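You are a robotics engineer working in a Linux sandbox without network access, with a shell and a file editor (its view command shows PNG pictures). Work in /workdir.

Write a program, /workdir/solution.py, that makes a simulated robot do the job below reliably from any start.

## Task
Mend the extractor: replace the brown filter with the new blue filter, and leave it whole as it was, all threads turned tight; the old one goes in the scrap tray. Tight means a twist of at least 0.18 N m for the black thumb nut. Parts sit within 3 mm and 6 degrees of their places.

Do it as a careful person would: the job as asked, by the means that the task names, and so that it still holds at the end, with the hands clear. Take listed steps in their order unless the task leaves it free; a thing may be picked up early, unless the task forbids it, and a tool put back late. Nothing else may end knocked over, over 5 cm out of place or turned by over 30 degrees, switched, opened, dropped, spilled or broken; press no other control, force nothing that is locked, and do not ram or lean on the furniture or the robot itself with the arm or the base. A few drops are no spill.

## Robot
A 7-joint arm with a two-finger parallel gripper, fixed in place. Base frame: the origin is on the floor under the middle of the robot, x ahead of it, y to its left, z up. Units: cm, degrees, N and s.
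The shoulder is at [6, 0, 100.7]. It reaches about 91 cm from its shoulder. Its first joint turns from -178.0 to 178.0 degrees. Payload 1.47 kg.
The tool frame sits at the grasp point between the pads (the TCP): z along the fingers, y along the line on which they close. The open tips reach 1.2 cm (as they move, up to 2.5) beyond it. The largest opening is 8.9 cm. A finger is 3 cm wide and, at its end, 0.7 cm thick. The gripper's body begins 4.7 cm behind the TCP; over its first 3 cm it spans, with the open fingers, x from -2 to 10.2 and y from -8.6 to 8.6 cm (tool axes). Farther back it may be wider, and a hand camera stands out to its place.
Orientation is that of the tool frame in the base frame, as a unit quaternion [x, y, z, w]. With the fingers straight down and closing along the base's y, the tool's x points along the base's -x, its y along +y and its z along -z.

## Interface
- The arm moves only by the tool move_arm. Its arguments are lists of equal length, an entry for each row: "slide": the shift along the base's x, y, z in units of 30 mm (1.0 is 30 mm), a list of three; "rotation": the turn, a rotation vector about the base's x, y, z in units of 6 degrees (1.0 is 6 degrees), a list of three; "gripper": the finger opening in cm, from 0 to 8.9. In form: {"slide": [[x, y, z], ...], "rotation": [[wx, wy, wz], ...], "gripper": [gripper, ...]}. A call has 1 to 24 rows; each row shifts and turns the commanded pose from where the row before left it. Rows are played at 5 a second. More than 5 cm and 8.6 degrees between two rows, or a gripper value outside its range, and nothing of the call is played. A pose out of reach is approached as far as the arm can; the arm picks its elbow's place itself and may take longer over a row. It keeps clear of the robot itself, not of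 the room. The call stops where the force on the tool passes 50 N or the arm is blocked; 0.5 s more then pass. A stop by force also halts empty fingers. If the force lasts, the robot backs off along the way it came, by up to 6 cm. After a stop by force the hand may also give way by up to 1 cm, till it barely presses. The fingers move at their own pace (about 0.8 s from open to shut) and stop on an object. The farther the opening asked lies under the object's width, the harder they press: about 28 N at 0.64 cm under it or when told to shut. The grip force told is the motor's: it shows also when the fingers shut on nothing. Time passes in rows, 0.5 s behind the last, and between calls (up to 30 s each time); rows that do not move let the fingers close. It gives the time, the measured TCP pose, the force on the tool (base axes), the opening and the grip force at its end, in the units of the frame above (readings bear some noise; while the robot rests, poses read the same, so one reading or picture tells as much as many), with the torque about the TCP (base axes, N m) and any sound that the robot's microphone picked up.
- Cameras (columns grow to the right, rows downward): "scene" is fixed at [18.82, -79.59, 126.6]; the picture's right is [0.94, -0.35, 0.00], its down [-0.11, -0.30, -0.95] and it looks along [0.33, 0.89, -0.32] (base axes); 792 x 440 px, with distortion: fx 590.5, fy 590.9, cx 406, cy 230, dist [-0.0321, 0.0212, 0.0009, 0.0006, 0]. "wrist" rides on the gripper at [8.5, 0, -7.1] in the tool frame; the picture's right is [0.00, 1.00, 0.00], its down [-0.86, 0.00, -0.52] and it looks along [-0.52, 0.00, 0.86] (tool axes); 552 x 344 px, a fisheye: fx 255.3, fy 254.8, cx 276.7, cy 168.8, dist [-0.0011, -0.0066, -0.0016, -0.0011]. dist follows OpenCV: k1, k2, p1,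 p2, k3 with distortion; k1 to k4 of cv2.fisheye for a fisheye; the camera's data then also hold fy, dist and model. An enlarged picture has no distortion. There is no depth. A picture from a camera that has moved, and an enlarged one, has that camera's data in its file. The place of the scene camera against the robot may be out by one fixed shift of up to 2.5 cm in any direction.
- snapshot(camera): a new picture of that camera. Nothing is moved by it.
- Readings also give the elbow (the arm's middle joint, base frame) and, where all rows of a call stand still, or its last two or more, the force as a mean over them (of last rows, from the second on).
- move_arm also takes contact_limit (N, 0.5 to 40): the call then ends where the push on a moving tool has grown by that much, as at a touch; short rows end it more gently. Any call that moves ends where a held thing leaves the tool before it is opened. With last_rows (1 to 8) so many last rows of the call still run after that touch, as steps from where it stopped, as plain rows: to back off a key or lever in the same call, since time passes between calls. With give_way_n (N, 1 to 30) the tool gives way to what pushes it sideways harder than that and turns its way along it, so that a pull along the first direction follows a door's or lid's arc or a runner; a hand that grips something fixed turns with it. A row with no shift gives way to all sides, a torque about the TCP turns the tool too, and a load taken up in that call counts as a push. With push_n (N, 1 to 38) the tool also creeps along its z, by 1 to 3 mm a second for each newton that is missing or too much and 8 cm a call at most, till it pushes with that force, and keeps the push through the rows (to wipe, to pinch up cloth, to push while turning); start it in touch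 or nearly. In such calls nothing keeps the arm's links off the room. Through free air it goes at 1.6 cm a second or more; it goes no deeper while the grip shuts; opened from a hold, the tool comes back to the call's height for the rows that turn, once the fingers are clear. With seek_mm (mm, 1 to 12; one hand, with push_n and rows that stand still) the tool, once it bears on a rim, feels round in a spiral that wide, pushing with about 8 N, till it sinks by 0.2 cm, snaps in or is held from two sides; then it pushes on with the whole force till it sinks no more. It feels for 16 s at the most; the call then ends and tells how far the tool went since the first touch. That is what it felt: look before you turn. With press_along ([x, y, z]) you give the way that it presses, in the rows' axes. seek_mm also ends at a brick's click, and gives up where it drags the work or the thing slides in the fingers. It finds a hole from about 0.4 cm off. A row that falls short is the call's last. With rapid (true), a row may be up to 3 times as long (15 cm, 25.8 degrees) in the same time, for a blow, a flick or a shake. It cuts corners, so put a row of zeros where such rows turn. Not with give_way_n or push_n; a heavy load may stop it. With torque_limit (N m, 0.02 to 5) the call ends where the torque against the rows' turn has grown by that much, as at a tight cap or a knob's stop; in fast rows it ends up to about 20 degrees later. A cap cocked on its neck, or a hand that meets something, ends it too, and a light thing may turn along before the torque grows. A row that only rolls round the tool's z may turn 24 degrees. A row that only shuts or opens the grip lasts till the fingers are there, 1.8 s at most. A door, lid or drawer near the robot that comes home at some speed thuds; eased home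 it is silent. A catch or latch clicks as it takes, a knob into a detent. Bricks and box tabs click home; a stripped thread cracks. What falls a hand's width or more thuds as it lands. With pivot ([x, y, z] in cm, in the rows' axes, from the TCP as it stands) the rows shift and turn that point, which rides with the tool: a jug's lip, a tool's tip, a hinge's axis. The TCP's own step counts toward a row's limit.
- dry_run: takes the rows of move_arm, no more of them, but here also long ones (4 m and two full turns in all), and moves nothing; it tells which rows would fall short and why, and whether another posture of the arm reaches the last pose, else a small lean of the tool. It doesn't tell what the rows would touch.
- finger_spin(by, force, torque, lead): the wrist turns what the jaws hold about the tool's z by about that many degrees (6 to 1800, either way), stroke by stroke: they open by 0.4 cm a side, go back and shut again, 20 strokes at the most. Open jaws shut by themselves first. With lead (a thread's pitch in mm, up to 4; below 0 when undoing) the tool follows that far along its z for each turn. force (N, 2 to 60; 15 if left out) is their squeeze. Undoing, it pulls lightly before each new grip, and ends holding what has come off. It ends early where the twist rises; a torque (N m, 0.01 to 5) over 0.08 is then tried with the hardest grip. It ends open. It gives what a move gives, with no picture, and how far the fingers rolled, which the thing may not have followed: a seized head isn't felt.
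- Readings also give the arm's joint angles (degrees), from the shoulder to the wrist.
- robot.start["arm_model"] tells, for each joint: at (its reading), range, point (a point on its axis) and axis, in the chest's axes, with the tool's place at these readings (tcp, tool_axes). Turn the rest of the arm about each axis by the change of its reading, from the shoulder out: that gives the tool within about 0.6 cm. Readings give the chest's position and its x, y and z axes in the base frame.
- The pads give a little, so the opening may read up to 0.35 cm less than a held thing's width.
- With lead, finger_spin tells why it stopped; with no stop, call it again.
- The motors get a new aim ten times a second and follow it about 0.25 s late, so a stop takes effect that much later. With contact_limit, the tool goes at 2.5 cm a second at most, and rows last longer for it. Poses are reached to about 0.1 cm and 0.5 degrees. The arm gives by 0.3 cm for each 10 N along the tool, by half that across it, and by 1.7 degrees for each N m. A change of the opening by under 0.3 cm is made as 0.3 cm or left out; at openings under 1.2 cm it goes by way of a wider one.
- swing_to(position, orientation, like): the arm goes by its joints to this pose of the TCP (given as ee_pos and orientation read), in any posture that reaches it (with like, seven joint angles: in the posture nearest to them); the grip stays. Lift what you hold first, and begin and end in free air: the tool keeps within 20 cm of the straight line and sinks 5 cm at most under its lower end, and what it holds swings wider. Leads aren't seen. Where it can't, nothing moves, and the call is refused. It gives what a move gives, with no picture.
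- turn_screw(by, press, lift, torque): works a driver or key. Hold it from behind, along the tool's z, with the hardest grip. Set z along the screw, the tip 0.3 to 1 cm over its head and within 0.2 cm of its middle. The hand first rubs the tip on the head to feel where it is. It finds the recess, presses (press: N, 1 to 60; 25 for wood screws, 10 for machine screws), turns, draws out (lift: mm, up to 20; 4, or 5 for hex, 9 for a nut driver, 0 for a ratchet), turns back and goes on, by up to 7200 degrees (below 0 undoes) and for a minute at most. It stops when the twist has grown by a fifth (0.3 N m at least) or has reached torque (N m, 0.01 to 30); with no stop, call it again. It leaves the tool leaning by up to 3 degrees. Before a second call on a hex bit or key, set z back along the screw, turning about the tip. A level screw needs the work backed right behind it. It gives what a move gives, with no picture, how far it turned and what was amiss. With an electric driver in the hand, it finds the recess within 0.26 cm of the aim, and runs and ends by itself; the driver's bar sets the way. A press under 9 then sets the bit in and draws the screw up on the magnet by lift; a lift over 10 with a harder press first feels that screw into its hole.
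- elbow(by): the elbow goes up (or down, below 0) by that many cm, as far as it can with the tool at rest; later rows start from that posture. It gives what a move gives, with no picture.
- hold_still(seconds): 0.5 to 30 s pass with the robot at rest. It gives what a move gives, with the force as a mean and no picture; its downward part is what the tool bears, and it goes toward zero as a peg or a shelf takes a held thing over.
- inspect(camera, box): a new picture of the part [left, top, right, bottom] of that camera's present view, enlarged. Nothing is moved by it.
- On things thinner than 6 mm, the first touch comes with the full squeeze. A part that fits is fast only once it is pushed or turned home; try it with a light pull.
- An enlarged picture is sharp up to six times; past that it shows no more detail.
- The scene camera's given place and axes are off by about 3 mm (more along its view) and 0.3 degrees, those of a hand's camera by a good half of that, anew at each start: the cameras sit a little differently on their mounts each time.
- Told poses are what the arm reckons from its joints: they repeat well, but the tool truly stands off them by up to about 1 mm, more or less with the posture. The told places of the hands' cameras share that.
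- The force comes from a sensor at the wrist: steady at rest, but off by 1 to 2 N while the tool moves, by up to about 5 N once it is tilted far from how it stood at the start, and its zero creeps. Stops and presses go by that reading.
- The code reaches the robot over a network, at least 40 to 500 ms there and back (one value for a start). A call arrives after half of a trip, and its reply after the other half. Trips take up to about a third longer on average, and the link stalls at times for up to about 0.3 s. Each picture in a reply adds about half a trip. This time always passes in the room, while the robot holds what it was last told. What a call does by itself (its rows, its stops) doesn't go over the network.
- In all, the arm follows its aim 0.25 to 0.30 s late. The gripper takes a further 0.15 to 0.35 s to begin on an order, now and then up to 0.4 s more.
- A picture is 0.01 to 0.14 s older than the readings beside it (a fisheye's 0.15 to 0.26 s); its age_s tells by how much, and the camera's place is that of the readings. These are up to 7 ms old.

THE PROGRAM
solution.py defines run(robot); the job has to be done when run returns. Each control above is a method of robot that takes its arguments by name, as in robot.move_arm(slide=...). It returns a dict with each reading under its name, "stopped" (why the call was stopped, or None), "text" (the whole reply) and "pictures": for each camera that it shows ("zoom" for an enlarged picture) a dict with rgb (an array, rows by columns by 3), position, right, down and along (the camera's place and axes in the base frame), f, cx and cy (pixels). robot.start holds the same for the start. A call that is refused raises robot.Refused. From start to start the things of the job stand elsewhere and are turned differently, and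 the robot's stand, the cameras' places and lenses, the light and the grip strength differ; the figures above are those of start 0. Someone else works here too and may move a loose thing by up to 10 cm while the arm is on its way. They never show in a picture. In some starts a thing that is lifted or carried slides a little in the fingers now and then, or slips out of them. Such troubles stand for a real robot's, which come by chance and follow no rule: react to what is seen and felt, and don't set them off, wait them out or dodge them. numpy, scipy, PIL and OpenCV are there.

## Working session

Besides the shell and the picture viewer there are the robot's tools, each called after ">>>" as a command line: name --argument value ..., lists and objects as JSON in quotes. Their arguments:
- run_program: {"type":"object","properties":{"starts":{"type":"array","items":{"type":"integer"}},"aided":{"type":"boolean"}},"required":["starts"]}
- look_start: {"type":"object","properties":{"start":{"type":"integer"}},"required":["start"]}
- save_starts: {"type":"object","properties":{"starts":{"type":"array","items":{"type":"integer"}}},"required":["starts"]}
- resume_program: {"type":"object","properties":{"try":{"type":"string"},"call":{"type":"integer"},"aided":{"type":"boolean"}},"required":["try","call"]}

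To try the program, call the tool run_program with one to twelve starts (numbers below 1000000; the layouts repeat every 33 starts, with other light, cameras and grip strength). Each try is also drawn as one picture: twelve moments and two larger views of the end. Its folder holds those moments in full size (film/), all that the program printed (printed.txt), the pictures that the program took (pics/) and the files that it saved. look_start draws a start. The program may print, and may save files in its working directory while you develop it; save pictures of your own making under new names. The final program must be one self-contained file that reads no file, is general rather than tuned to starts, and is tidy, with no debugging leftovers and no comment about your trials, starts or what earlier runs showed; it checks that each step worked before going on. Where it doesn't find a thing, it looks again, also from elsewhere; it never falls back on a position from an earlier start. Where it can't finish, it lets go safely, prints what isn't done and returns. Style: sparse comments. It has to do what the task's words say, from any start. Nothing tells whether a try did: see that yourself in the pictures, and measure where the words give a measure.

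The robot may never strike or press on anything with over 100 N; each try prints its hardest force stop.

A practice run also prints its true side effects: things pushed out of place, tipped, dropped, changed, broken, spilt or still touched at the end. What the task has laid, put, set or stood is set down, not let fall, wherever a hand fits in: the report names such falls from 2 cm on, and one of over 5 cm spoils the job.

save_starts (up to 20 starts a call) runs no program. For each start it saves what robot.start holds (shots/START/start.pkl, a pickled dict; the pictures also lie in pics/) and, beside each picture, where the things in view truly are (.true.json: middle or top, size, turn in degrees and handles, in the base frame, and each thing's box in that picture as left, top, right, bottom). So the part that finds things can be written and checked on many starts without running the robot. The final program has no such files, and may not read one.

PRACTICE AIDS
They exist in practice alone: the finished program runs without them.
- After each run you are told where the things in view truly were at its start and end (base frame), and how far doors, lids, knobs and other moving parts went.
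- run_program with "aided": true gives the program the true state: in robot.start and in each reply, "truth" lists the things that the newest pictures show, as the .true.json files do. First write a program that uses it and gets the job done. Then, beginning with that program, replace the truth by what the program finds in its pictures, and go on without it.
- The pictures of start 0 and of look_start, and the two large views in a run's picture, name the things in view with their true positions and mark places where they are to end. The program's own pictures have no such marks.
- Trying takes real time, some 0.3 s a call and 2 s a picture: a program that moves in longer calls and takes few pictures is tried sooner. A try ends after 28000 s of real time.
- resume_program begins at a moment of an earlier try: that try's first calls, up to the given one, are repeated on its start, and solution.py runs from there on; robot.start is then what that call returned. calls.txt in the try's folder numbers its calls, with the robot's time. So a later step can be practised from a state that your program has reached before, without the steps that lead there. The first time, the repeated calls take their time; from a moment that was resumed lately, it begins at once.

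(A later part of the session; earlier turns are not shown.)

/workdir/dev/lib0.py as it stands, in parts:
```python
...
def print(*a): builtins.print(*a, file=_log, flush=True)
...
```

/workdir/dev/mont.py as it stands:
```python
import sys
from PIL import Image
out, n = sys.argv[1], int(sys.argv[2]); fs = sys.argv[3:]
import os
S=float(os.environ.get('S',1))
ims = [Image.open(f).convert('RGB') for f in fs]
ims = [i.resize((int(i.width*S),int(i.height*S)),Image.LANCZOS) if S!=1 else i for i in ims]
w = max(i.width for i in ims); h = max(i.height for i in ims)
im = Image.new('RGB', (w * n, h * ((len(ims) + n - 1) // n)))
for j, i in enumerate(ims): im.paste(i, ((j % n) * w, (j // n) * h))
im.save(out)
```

>>> run_program --starts '[1,8,14,20,29,31]' --aided true

```text
start 1: the program ran to its end; ended at 26 s after 15 calls; force stops 0; side effects: none; picture: runs/008_start1/film.png
truly, at the start (base frame, cm): white fume extractor middle [57.9, 22.4, 81.3], turned -89.0 degrees; blue filter middle [49.1, 46.2, 75.7], turned -106.0 degrees; pleated paper filter middle [57.9, 22.4, 83.4], turned -89.0 degrees; green felt filter middle [57.9, 22.4, 85.4], turned -89.0 degrees; grey filter cover middle [57.9, 22.4, 86.7], turned -89.0 degrees; black thumb nut middle [57.9, 22.4, 88.1], turned -89.0 degrees; brown filter middle [57.9, 22.4, 80.9], turned -89.0 degrees; scrap tray top [49.8, -2.3, 74.4], turned -99.0 degrees; scrap tray middle [49.8, -2.3, 75.2], turned -99.0 degrees
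truly, at the end (base frame, cm): white fume extractor middle [57.9, 22.4, 81.3], turned -89.0 degrees; blue filter middle [49.1, 46.2, 75.7], turned -106.0 degrees; pleated paper filter middle [57.9, 22.4, 83.4], turned -89.0 degrees; green felt filter middle [57.9, 22.4, 85.4], turned -89.0 degrees; grey filter cover middle [57.9, 22.4, 86.7], turned -89.0 degrees; black thumb nut middle [57.9, 22.4, 88.1], turned -89.0 degrees; brown filter middle [57.9, 22.4, 80.9], turned -89.0 degrees; scrap tray top [49.8, -2.3, 74.4], turned -99.0 degrees; extractor leaflet middle [78.7, 28.4, 87.3], turned -90.0 degrees; spares tray middle [49.1, 46.2, 74.6], turned -106.0 degrees; scrap tray middle [49.8, -2.3, 75.2], turned -99.0 degrees

start 8: the program ran to its end; ended at 26 s after 15 calls; force stops 0; side effects: none; picture: runs/008_start8/film.png
truly, at the start (base frame, cm): white fume extractor middle [41.4, 24.2, 81.3], turned -75.0 degrees; blue filter middle [53.9, 46.6, 75.7], turned -107.0 degrees; pleated paper filter middle [41.4, 24.2, 83.4], turned -75.0 degrees; green felt filter middle [41.4, 24.2, 85.4], turned -75.0 degrees; grey filter cover middle [41.4, 24.2, 86.7], turned -75.0 degrees; black thumb nut middle [41.4, 24.2, 88.1], turned -75.0 degrees; brown filter middle [41.4, 24.2, 80.9], turned -75.0 degrees; scrap tray top [50.2, -4.8, 74.4], turned -64.0 degrees
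truly, at the end (base frame, cm): white fume extractor middle [41.4, 24.2, 81.3], turned -75.0 degrees; blue filter middle [53.9, 46.6, 75.7], turned -107.0 degrees; pleated paper filter middle [41.4, 24.2, 83.4], turned -75.0 degrees; green felt filter middle [41.4, 24.2, 85.4], turned -75.0 degrees; grey filter cover middle [41.4, 24.2, 86.7], turned -75.0 degrees; black thumb nut middle [41.4, 24.2, 88.1], turned -75.0 degrees; brown filter middle [41.4, 24.2, 80.9], turned -75.0 degrees; scrap tray top [50.2, -4.8, 74.4], turned -64.0 degrees; spares tray middle [53.9, 46.6, 74.6], turned -107.0 degrees; scrap tray middle [50.2, -4.8, 75.2], turned -64.0 degrees

start 14: the program ran to its end; ended at 19 s after 19 calls; force stops 0; side effects: none; picture: runs/008_start14/film.png
truly, at the start (base frame, cm): white fume extractor middle [61.8, 37.0, 81.3], turned -84.0 degrees; blue filter middle [52.3, 72.5, 75.7], turned -61.0 degrees; pleated paper filter middle [61.8, 37.0, 83.4], turned -84.0 degrees; green felt filter middle [61.8, 37.0, 85.4], turned -84.0 degrees; grey filter cover middle [61.8, 37.0, 86.7], turned -84.0 degrees; black thumb nut middle [61.8, 37.0, 88.1], turned -84.0 degrees; brown filter middle [61.8, 37.0, 80.9], turned -84.0 degrees; scrap tray top [51.3, 18.3, 74.4], turned -102.0 degrees
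truly, at the end (base frame, cm): white fume extractor middle [61.8, 37.0, 81.3], turned -84.0 degrees; blue filter middle [52.3, 72.5, 75.7], turned -61.0 degrees; pleated paper filter middle [61.8, 37.0, 83.4], turned -84.0 degrees; green felt filter middle [61.8, 37.0, 85.4], turned -84.0 degrees; grey filter cover middle [61.8, 37.0, 86.7], turned -84.0 degrees; black thumb nut middle [61.8, 37.0, 88.1], turned -84.0 degrees; brown filter middle [61.8, 37.0, 80.9], turned -84.0 degrees; scrap tray top [51.3, 18.3, 74.4], turned -102.0 degrees; extractor leaflet middle [83.9, 47.4, 87.3], turned -95.0 degrees; scrap tray middle [51.3, 18.3, 75.2], turned -102.0 degrees; spares tray middle [52.3, 72.5, 74.6], turned -61.0 degrees

start 20: the program ran to its end; ended at 22 s after 15 calls; force stops 0; side effects: none; picture: runs/008_start20/film.png
truly, at the start (base frame, cm): white fume extractor middle [57.2, 21.0, 81.3], turned -156.0 degrees; blue filter middle [52.5, 51.9, 75.7], turned -110.0 degrees; pleated paper filter middle [57.2, 21.0, 83.4], turned -156.0 degrees; green felt filter middle [57.2, 21.0, 85.4], turned -156.0 degrees; grey filter cover middle [57.2, 21.0, 86.7], turned -156.0 degrees; black thumb nut middle [57.2, 21.0, 88.1], turned -156.0 degrees; brown filter middle [57.2, 21.0, 80.9], turned -156.0 degrees; scrap tray top [51.6, 3.7, 74.4], turned -87.0 degrees; scrap tray middle [51.6, 3.7, 75.2], turned -87.0 degrees
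truly, at the end (base frame, cm): white fume extractor middle [57.2, 21.0, 81.3], turned -156.0 degrees; blue filter middle [52.5, 51.9, 75.7], turned -110.0 degrees; pleated paper filter middle [57.2, 21.0, 83.4], turned -156.0 degrees; green felt filter middle [57.2, 21.0, 85.4], turned -156.0 degrees; grey filter cover middle [57.2, 21.0, 86.7], turned -156.0 degrees; black thumb nut middle [57.2, 21.0, 88.1], turned -156.0 degrees; brown filter middle [57.2, 21.0, 80.9], turned -156.0 degrees; scrap tray top [51.6, 3.7, 74.4], turned -87.0 degrees; scrap tray middle [51.6, 3.7, 75.2], turned -87.0 degrees; extractor leaflet middle [80.0, 16.8, 87.3], turned -88.0 degrees; spares tray middle [52.5, 51.9, 74.6], turned -110.0 degrees

start 29: the program ran to its end; ended at 22 s after 17 calls; force stops 0; side effects: none; picture: runs/008_start29/film.png
truly, at the start (base frame, cm): white fume extractor middle [70.6, 26.2, 81.3], turned -126.0 degrees; blue filter middle [63.6, 62.6, 75.7], turned -96.0 degrees; pleated paper filter middle [70.6, 26.2, 83.4], turned -126.0 degrees; green felt filter middle [70.6, 26.2, 85.4], turned -126.0 degrees; grey filter cover middle [70.6, 26.2, 86.7], turned -126.0 degrees; black thumb nut middle [70.6, 26.2, 88.1], turned -126.0 degrees; brown filter middle [70.6, 26.2, 80.9], turned -126.0 degrees; scrap tray top [63.2, 7.8, 74.4], turned -92.0 degrees
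truly, at the end (base frame, cm): white fume extractor middle [70.6, 26.2, 81.3], turned -126.0 degrees; blue filter middle [63.6, 62.6, 75.7], turned -96.0 degrees; pleated paper filter middle [70.6, 26.2, 83.4], turned -126.0 degrees; green felt filter middle [70.6, 26.2, 85.4], turned -126.0 degrees; grey filter cover middle [70.6, 26.2, 86.7], turned -126.0 degrees; black thumb nut middle [70.6, 26.2, 88.1], turned -126.0 degrees; brown filter middle [70.6, 26.2, 80.9], turned -126.0 degrees; scrap tray top [63.2, 7.8, 74.4], turned -92.0 degrees; extractor leaflet middle [91.0, 33.5, 87.3], turned -89.0 degrees; scrap tray middle [63.2, 7.8, 75.2], turned -92.0 degrees; spares tray middle [63.6, 62.6, 74.6], turned -96.0 degrees

start 31: the program ran to its end; ended at 26 s after 17 calls; force stops 0; side effects: none; picture: runs/008_start31/film.png
truly, at the start (base frame, cm): white fume extractor middle [58.2, 45.5, 81.3], turned -97.0 degrees; blue filter middle [63.4, 63.1, 75.7], turned -59.0 degrees; pleated paper filter middle [58.2, 45.5, 83.4], turned -97.0 degrees; green felt filter middle [58.2, 45.5, 85.4], turned -97.0 degrees; grey filter cover middle [58.2, 45.5, 86.7], turned -97.0 degrees; black thumb nut middle [58.2, 45.5, 88.1], turned -97.0 degrees; brown filter middle [58.2, 45.5, 80.9], turned -97.0 degrees; scrap tray top [59.1, 13.2, 74.4], turned -88.0 degrees; scrap tray middle [59.1, 13.2, 75.2], turned -88.0 degrees
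truly, at the end (base frame, cm): white fume extractor middle [58.2, 45.5, 81.3], turned -97.0 degrees; blue filter middle [63.4, 63.1, 75.7], turned -59.0 degrees; pleated paper filter middle [58.2, 45.5, 83.4], turned -97.0 degrees; green felt filter middle [58.2, 45.5, 85.4], turned -97.0 degrees; grey filter cover middle [58.2, 45.5, 86.7], turned -97.0 degrees; black thumb nut middle [58.2, 45.5, 88.1], turned -97.0 degrees; brown filter middle [58.2, 45.5, 80.9], turned -97.0 degrees; scrap tray top [59.1, 13.2, 74.4], turned -88.0 degrees; spares tray middle [63.4, 63.1, 74.6], turned -59.0 degrees; scrap tray middle [59.1, 13.2, 75.2], turned -88.0 degrees; extractor leaflet middle [91.0, 32.3, 87.3], turned -71.0 degrees
```

```bash
cd /workdir; for s in 14 29 31; do cut -c1-330 runs/008_start$s/log.txt | tail -n +3 | sed 's/ F \[.*//' ; done; python3 dev/mont.py v/a.png 3 runs/008_start{1,8,14,20,29,31}/pics/003_wrist.png runs/008_start{1,8,14,20,29,31}/pics/005_wrist.png
```

```text
above t 6.5 p [60.24, 36.0, 106.12] q [0.925, 0.278, 0.249, -0.074]
tilted t 8.1 p [61.71, 37.0, 94.02] q [0.924, 0.282, 0.247, -0.075]
cal t 9.8 p [61.78, 36.95, 92.34] q [0.957, 0.289, 0.001, 0.002]
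[32.3, 44.3, 2.3, 60.2, -1.8, 75.6, 0.8]
cal t 13.0 p [61.78, 36.94, 92.46] q [0.88, -0.475, -0.001, -0.001]
[40.3, 44.8, -12.3, 59.8, 9.0, 76.2, 86.1]
cal t 17.7 p [61.89, 36.85, 92.45] q [-0.116, 0.993, 0.002, 0.001]
[65.3, 74.6, -93.6, 55.4, 79.3, 101.6, 175.0]
35 86.0 66.04 would fall short: row 1 (row 1: joint 7 at its end (1 is at the shoulder); short by 39.9 cm and 137.0 degrees; no clear posture reaches the last pose from here)
40 86.0 64.98 would fall short: row 1 (row 1: joint 7 at its end (1 is at the shoulder); short by 39.9 cm and 138.0 degrees; another posture of the arm reaches the last pose)
45 86.0 64.17 would fall short: row 1 (row 1: joint 7 at its end (1 is at the shoulder); short by 39.9 cm and 138.0 degrees; another posture of the arm reaches the last pose)
50 86.0 63.62 would fall short: row 1 (row 1: joint 7 at its end (1 is at the shoulder); short by 40.0 cm and 139.0 degrees; another posture of the arm reaches the last pose)
55 86.0 63.35 would fall short: row 1 (row 1: joint 7 at its end (1 is at the shoulder); short by 40.0 cm and 140.0 degrees; another posture of the arm reaches the last pose)
17.94495463371277
above t 7.8 p [68.68, 25.53, 106.11] q [0.947, 0.185, 0.256, -0.052]
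tilted t 9.7 p [70.67, 26.22, 93.88] q [0.949, 0.187, 0.251, -0.046]
cal t 12.3 p [70.58, 26.13, 92.62] q [0.982, 0.189, 0.0, -0.001]
[23.4, 56.3, -3.8, 38.8, 3.3, 84.9, -0.8]
cal t 15.7 p [70.63, 26.33, 92.47] q [0.829, -0.559, 0.0, 0.0]
[27.6, 57.4, -15.4, 38.1, 12.9, 85.5, 86.1]
cal t 19.8 p [70.54, 26.39, 92.48] q [-0.099, 0.995, 0.002, -0.001]
[40.2, 71.6, -79.1, 33.6, 71.0, 99.6, 175.5]
35 85.1 65.09 would fall short: row 1 (row 1: joint 7 at its end (1 is at the shoulder); short by 39.8 cm and 144.0 degrees; no clear posture reaches the last pose from here)
40 85.1 64.04 would fall short: row 1 (row 1: joint 7 at its end (1 is at the shoulder); short by 39.8 cm and 145.0 degrees; another posture of the arm reaches the last pose)
45 85.1 63.23 would fall short: row 1 (row 1: joint 7 at its end (1 is at the shoulder); short by 39.8 cm and 145.0 degrees; another posture of the arm reaches the last pose)
20.837128400802612
above t 8.4 p [56.74, 44.11, 106.05] q [0.905, 0.338, 0.24, -0.092]
tilted t 10.9 p [58.25, 45.53, 93.98] q [0.904, 0.34, 0.244, -0.092]
cal t 12.9 p [58.12, 45.5, 92.5] q [0.937, 0.349, 0.0, 0.0]
[39.3, 53.4, 4.4, 44.2, -3.6, 82.6, 1.5]
cal t 16.2 p [58.32, 45.53, 92.6] q [0.911, -0.412, 0.0, -0.001]
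[44.4, 54.1, -8.5, 43.0, 7.0, 83.1, 87.3]
cal t 21.8 p [58.05, 45.49, 92.55] q [0.413, 0.911, 0.002, -0.001]
[33.2, 53.7, 18.6, 45.2, -14.8, 82.6, -84.8]
35 85.3 65.33 would fall short: row 1 (row 1: the arm is stretched; short by 0.6 cm and 0.0 degrees; no clear posture reaches the last pose from here)
40 85.3 64.27 every row is in reach
45 85.3 63.46 every row is in reach
23.75463080406189Traceback (most recent call last):
  File "/workdir/dev/mont.py", line 6, in <module>
    ims = [Image.open(f).convert('RGB') for f in fs]
           ~~~~~~~~~~^^^
    fp = builtins.open(filename, "rb")
FileNotFoundError: [Errno 2] No such file or directory: 'runs/008_start1/pics/003_wrist.png'
```

View /workdir/v/a.png

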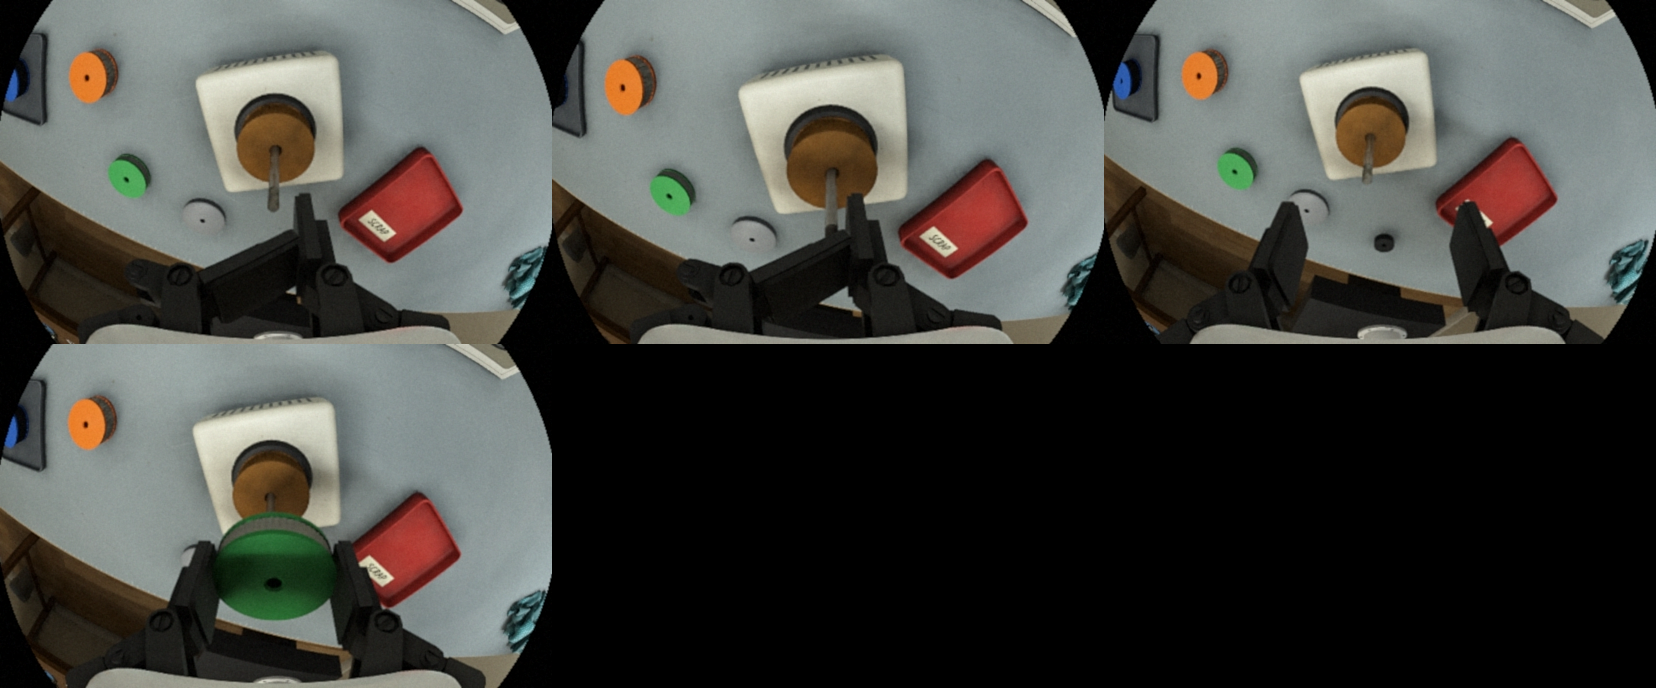

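```bash
cd /workdir; python3 - <<'EOF'
import pickle,numpy as np
from PIL import Image
rows=[]
for s in (1,8,14,20,29,31):
    D=pickle.load(open(f'runs/008_start{s}/data.pkl','rb'))
    rows.append(np.vstack([D[0][1]['rgb'],D[1][1]['rgb']]))
Image.fromarray(np.vstack([np.hstack(rows[:3]),np.hstack(rows[3:])])).save('v/a.png')
rows=[]
for s in (1,8,20):
    D=pickle.load(open(f'runs/008_start{s}/data.pkl','rb'))
    rows.append(np.hstack([d[1]['rgb'] for d in D[2:5]]))
Image.fromarray(np.vstack(rows)).save('v/b.png')
EOF
```

```text
(no output)
```

View /workdir/v/a.png

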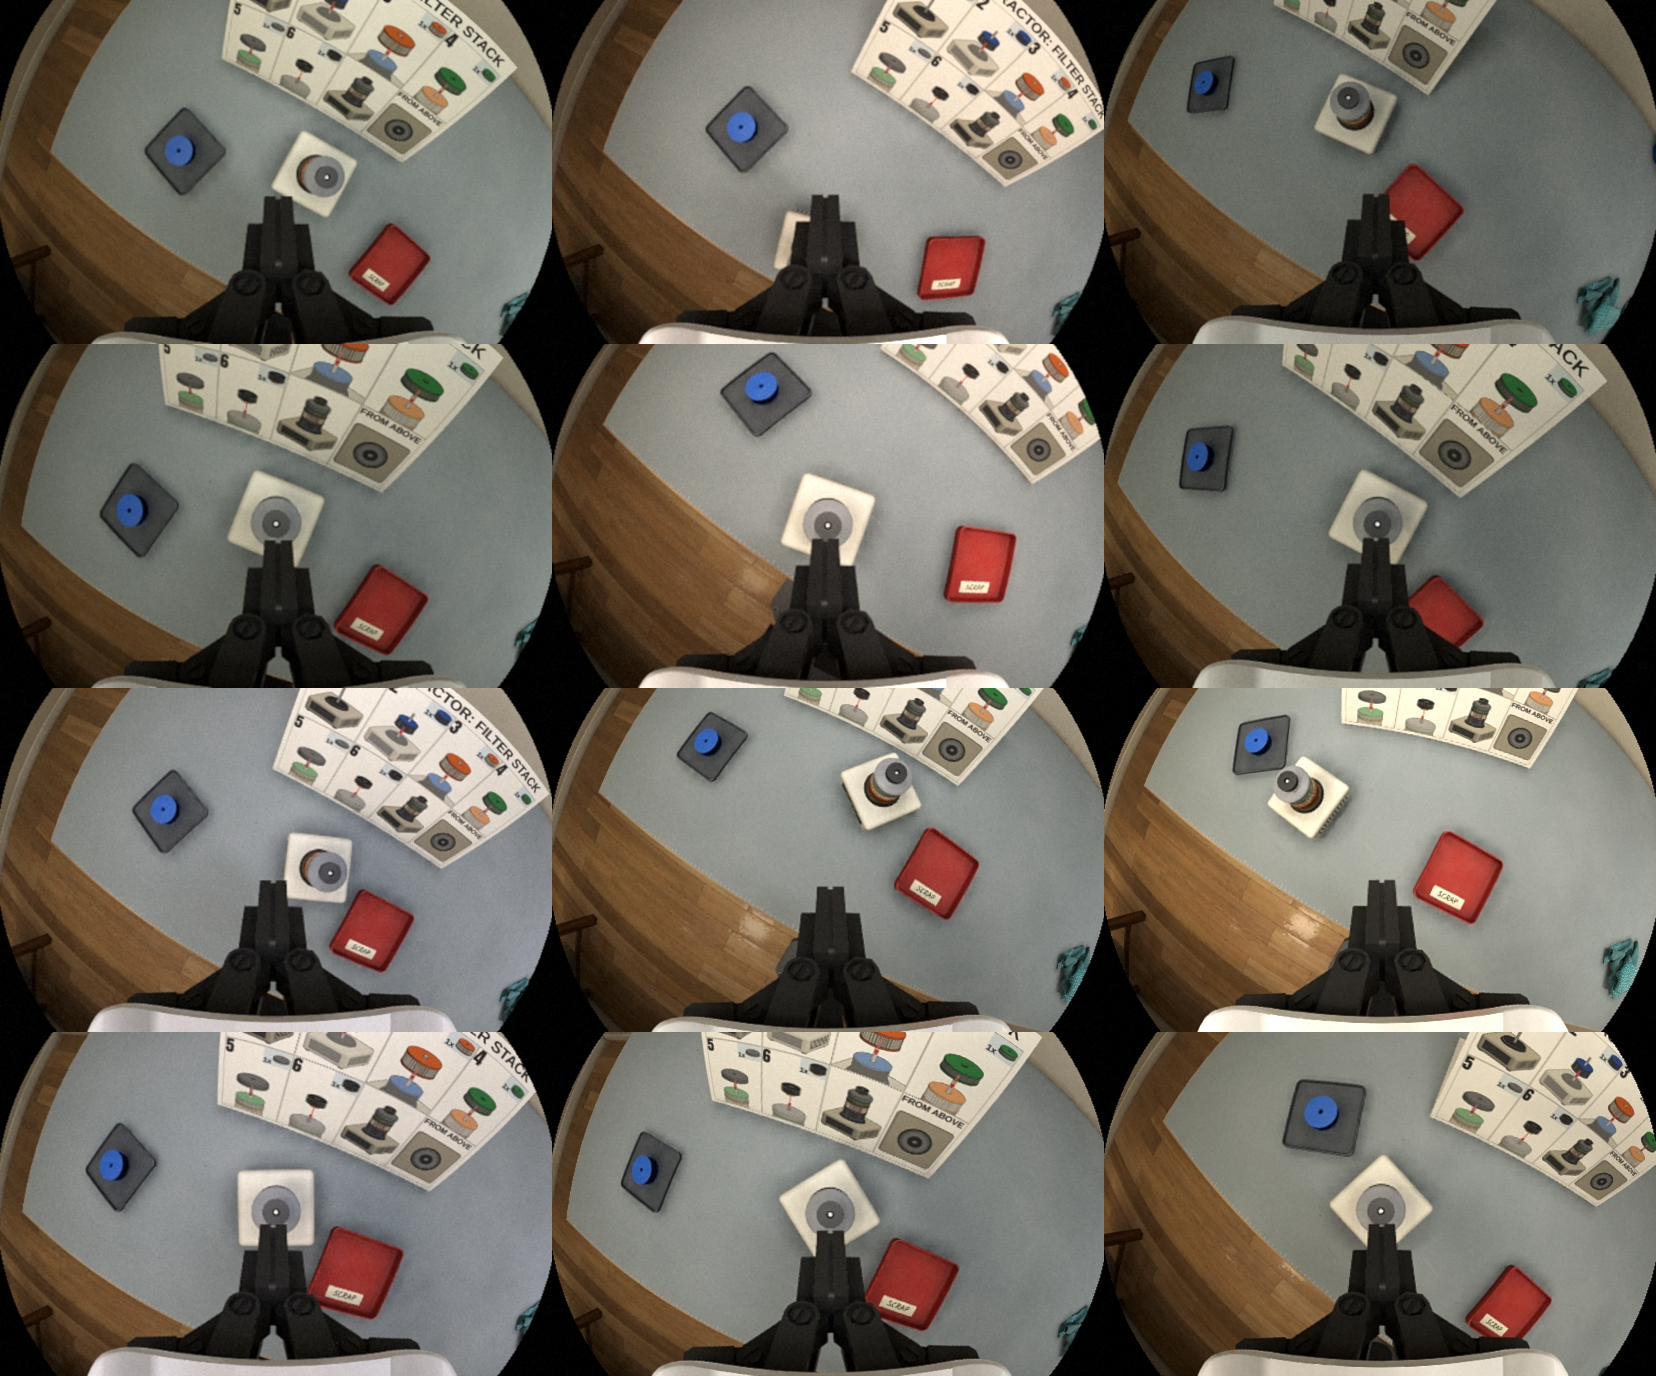

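View /workdir/v/b.png

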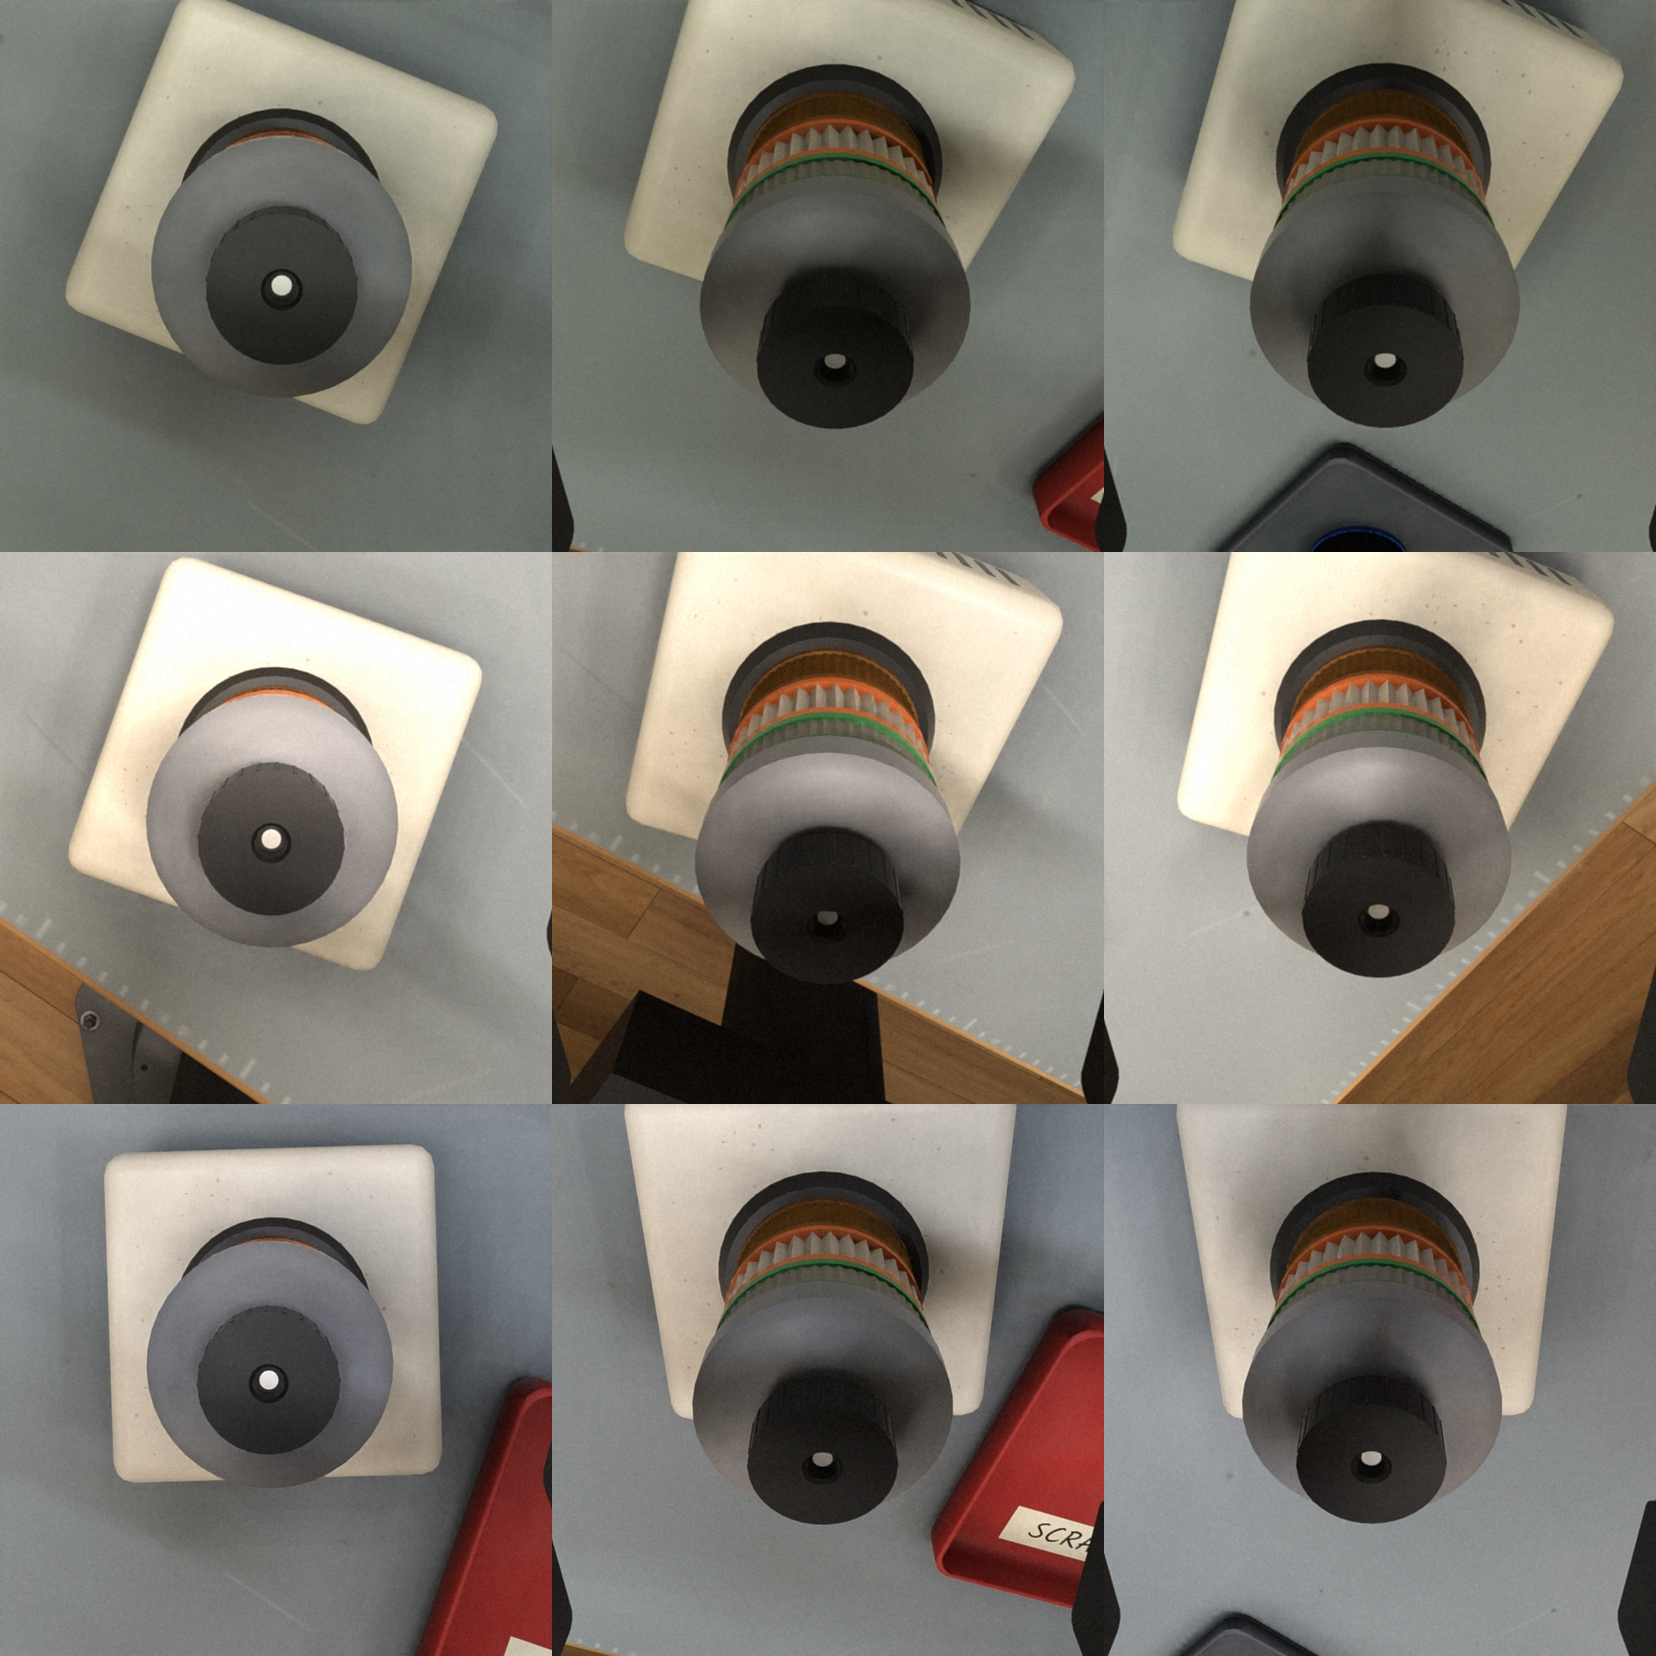

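```bash
cd /workdir; cat > dev/geo.py <<'EOF'
import numpy as np, cv2, pickle, json, sys
from scipy.spatial.transform import Rotation as Rot
from scipy.optimize import least_squares
from scipy.ndimage import gaussian_filter1d
sys.path.insert(0,'dev')
def cam(c, m):
    A = np.array([c['right'], c['down'], c['along']]); p = np.array(c['position']) + m[:3] @ A
    return p, Rot.from_rotvec(np.radians(m[3:6])).as_matrix() @ A
def proj(c, m, P):
    p, A = cam(c, m); d = (P - p) @ A.T
    return d[:, :2] / d[:, 2:] * c['f'] + [c['cx'], c['cy']]
def circ(C, r, z, ang): return np.stack([C[0] + r*np.cos(ang), C[1] + r*np.sin(ang), C[2] + z + 0*ang], -1)
def visible(c, C, r, z, ang, solids):
    P = circ(C, r+0.03 if r>0.6 else r-0.03, z+0.02, ang) - C; e = np.array(c['position']) - C
    ok = np.ones(len(P), bool)
    for R, z0, z1 in solids:
        for h in np.linspace(z0, z1, 8):
            if h <= z+0.03: continue
            t = (h - P[:,2]) / (e[2] - P[:,2]); q = P[:, :2] + t[:,None]*(e[:2] - P[:, :2])
            ok &= np.hypot(*q.T) > R
    return ok
def snap(lab, uv, n, W):
    s = np.arange(-W-3, W+3.1, 0.5); t = np.stack([-n[:,1], n[:,0]], -1); prof = 0
    for k in (-2,-1,0,1,2):
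        q = (uv[:,None] + k*t[:,None] + s[None,:,None]*n[:,None]).astype(np.float32)
        prof = prof + cv2.remap(lab, q[...,0], q[...,1], cv2.INTER_LINEAR, borderMode=cv2.BORDER_REPLICATE)/5
    g = np.linalg.norm(gaussian_filter1d(prof, 1.6, axis=1, order=1), axis=-1)*2
    pk = (g >= np.roll(g,1,1)) & (g >= np.roll(g,-1,1)) & (abs(s) <= W)
    i = np.argmax(pk*g*np.exp(-.5*(s/W)**2), 1).clip(1,len(s)-2); j = np.arange(len(uv))
    a,b,d = g[j,i-1], g[j,i], g[j,i+1]
    return s[i] + 0.25*(a-d)/np.minimum(a-2*b+d,-1e-6), b*pk[j,i]
def tolab(rgb): return cv2.cvtColor(rgb.astype(np.float32)/255, cv2.COLOR_RGB2Lab)
def draw(c, m, P, im, col=(255,0,255), k=1):
    for u,v in proj(c,m,P): cv2.circle(im,(int(round((u+.5)*k-.5)),int(round((v+.5)*k-.5))),0,col,-1)
EOF
cat > dev/g1.py <<'EOF'
exec(open('dev/geo.py').read())
S=(1,8,14,20,29,31); data=[]; C0=[]
for k,s in enumerate(S):
    D=pickle.load(open(f'runs/008_start{s}/data.pkl','rb'))
    C0.append(D[0][5]['white fume extractor']['centre'][:2]+[74.]+[0]*6)
    for d in D[2:]: data.append((k,d[1],tolab(d[1]['rgb'])))
names=['seat_lo','nut_top','cover_rim','cover_lo','rod']
G0=np.array([[3.3,5.0],[1.5,14.9],[2.9,12.9],[2.9,12.2],[.2,14.5]])
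x=np.r_[np.ravel(C0),G0.ravel(),0,0]; x0=x.copy(); n=len(S)*9
sig=np.r_[np.tile([.2,.2,.05,.17,.17,.17,.17,.17,.17],len(S)),[.3,.05,.05,.02,.05,.3,.05,.02,.1,.02],.5,.5]
solids=[(3.25,5,5.6),(2.8,5.6,12.2),(2.88,12.2,12.9),(1.5,13.6,14.9)]
ang=np.linspace(0,2*np.pi,120,endpoint=False)
for W,use in ((22,[0,1]),(12,[0,1]),(8,[0,1,2]),(5,[0,1,2,4]),(3,[0,1,2,4]),(3,[0,1,2,4])):
    obs=[]; G=x[n:-2].reshape(-1,2)
    for k,c,lab in data:
        C=x[k*9:k*9+3]; m=x[k*9+3:k*9+9]; e=np.array(c['position'])-C; b=np.arctan2(e[1],e[0])
        for j in use:
            r,z=G[j]; a=ang[visible(c,C,r,z,ang,solids)] if j<4 else ang[::3]
            if j in (1,2): a=a[np.cos(a-b)<r/np.hypot(*e[:2])-.1]
            if j==4 and np.hypot(*e[:2])>6: continue
            if not len(a): continue
            uv=proj(c,m,circ(C,r,z,a)); t=proj(c,m,circ(C,r,z,a+1e-3))-uv; nn=np.stack([t[:,1],-t[:,0]],-1); nn/=np.linalg.norm(nn,axis=1)[:,None]
            d,g=snap(lab,uv,nn,W); ok=g>.6
            obs.append((k,c,j,a[ok],(uv+d[:,None]*nn)[ok],nn[ok]))
    def res(x,split=False):
        G=x[n:-2].reshape(-1,2)
        out=[((proj(c,x[k*9+3:k*9+9],circ(x[k*9:k*9+3],*G[j],a))+x[-2:]-q)*nn).sum(1) for k,c,j,a,q,nn in obs]
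        return out if split else np.r_[np.concatenate(out)*.3,(x-x0)/sig]
    x=least_squares(res,x,loss='soft_l1',f_scale=.5,max_nfev=8).x
    print(W,[(names[j],round(float(np.median(abs(np.concatenate([r for r,o in zip(res(x,1),obs) if o[2]==j])))),2)) for j in use])
np.set_printoptions(precision=3,suppress=True,linewidth=150)
print((x-x0)[:n].reshape(-1,9)); print(x[n:-2].reshape(-1,2),x[-2:])
print([ (o[0],round(float(np.sqrt(np.median(r**2))),1)) for r,o in zip(res(x,1),obs) if o[2]==0])
print([ (o[0],round(float(np.sqrt(np.median(r**2))),1)) for r,o in zip(res(x,1),obs) if o[2]==1])
EOF
time python3 dev/g1.py
```

```text
22 [('seat_lo', 0.54), ('nut_top', 0.69)]
12 [('seat_lo', 0.46), ('nut_top', 0.62)]
8 [('seat_lo', 0.49), ('nut_top', 0.61), ('cover_rim', 0.47)]
5 [('seat_lo', 0.45), ('nut_top', 0.58), ('cover_rim', 0.4), ('rod', 0.22)]
3 [('seat_lo', 0.43), ('nut_top', 0.5), ('cover_rim', 0.39), ('rod', 0.21)]
3 [('seat_lo', 0.45), ('nut_top', 0.47), ('cover_rim', 0.38), ('rod', 0.22)]
[[ 0.078  0.008 -0.032 -0.075 -0.04   0.503 -0.079 -0.001  0.042]
 [ 0.011 -0.118  0.076  0.169 -0.019  0.087  0.051  0.097 -0.136]
 [-0.056  0.101 -0.007  0.222 -0.001 -0.219 -0.178  0.033 -0.298]
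 [ 0.063 -0.031 -0.06   0.069  0.046 -0.107 -0.069 -0.304  0.708]
 [ 0.081 -0.124 -0.004  0.076 -0.238  0.044 -0.001 -0.178  0.031]
 [ 0.011  0.011  0.024 -0.081  0.055 -0.088  0.061 -0.065  0.114]]
[[ 3.381  5.004]
 [ 1.495 14.853]
 [ 2.888 13.01 ]
 [ 2.9   12.2  ]
 [ 0.204 14.509]] [-0.077  0.022]
[(0, 0.1), (0, 0.6), (0, 1.0), (0, 0.8), (1, 0.1), (1, 0.5), (1, 0.3), (1, 0.1), (2, 1.4), (2, 1.1), (2, 0.8), (2, 1.0), (3, 0.9), (3, 0.6), (3, 0.6), (3, 0.5), (4, 0.3), (4, 0.4), (4, 1.6), (4, 0.7), (5, 0.1), (5, 0.5), (5, 0.3), (5, 0.3)]
[(0, 0.1), (0, 1.2), (0, 1.1), (0, 1.6), (1, 0.2), (1, 0.3), (1, 0.7), (1, 0.6), (2, 0.5), (2, 1.3), (2, 2.2), (2, 0.8), (3, 0.6), (3, 0.1), (3, 0.3), (3, 0.5), (4, 0.2), (4, 0.3), (4, 1.5), (4, 0.7), (5, 0.1), (5, 0.6), (5, 0.5), (5, 1.3)]
real	0m11.277s
user	0m13.790s
sys	0m0.288s
```

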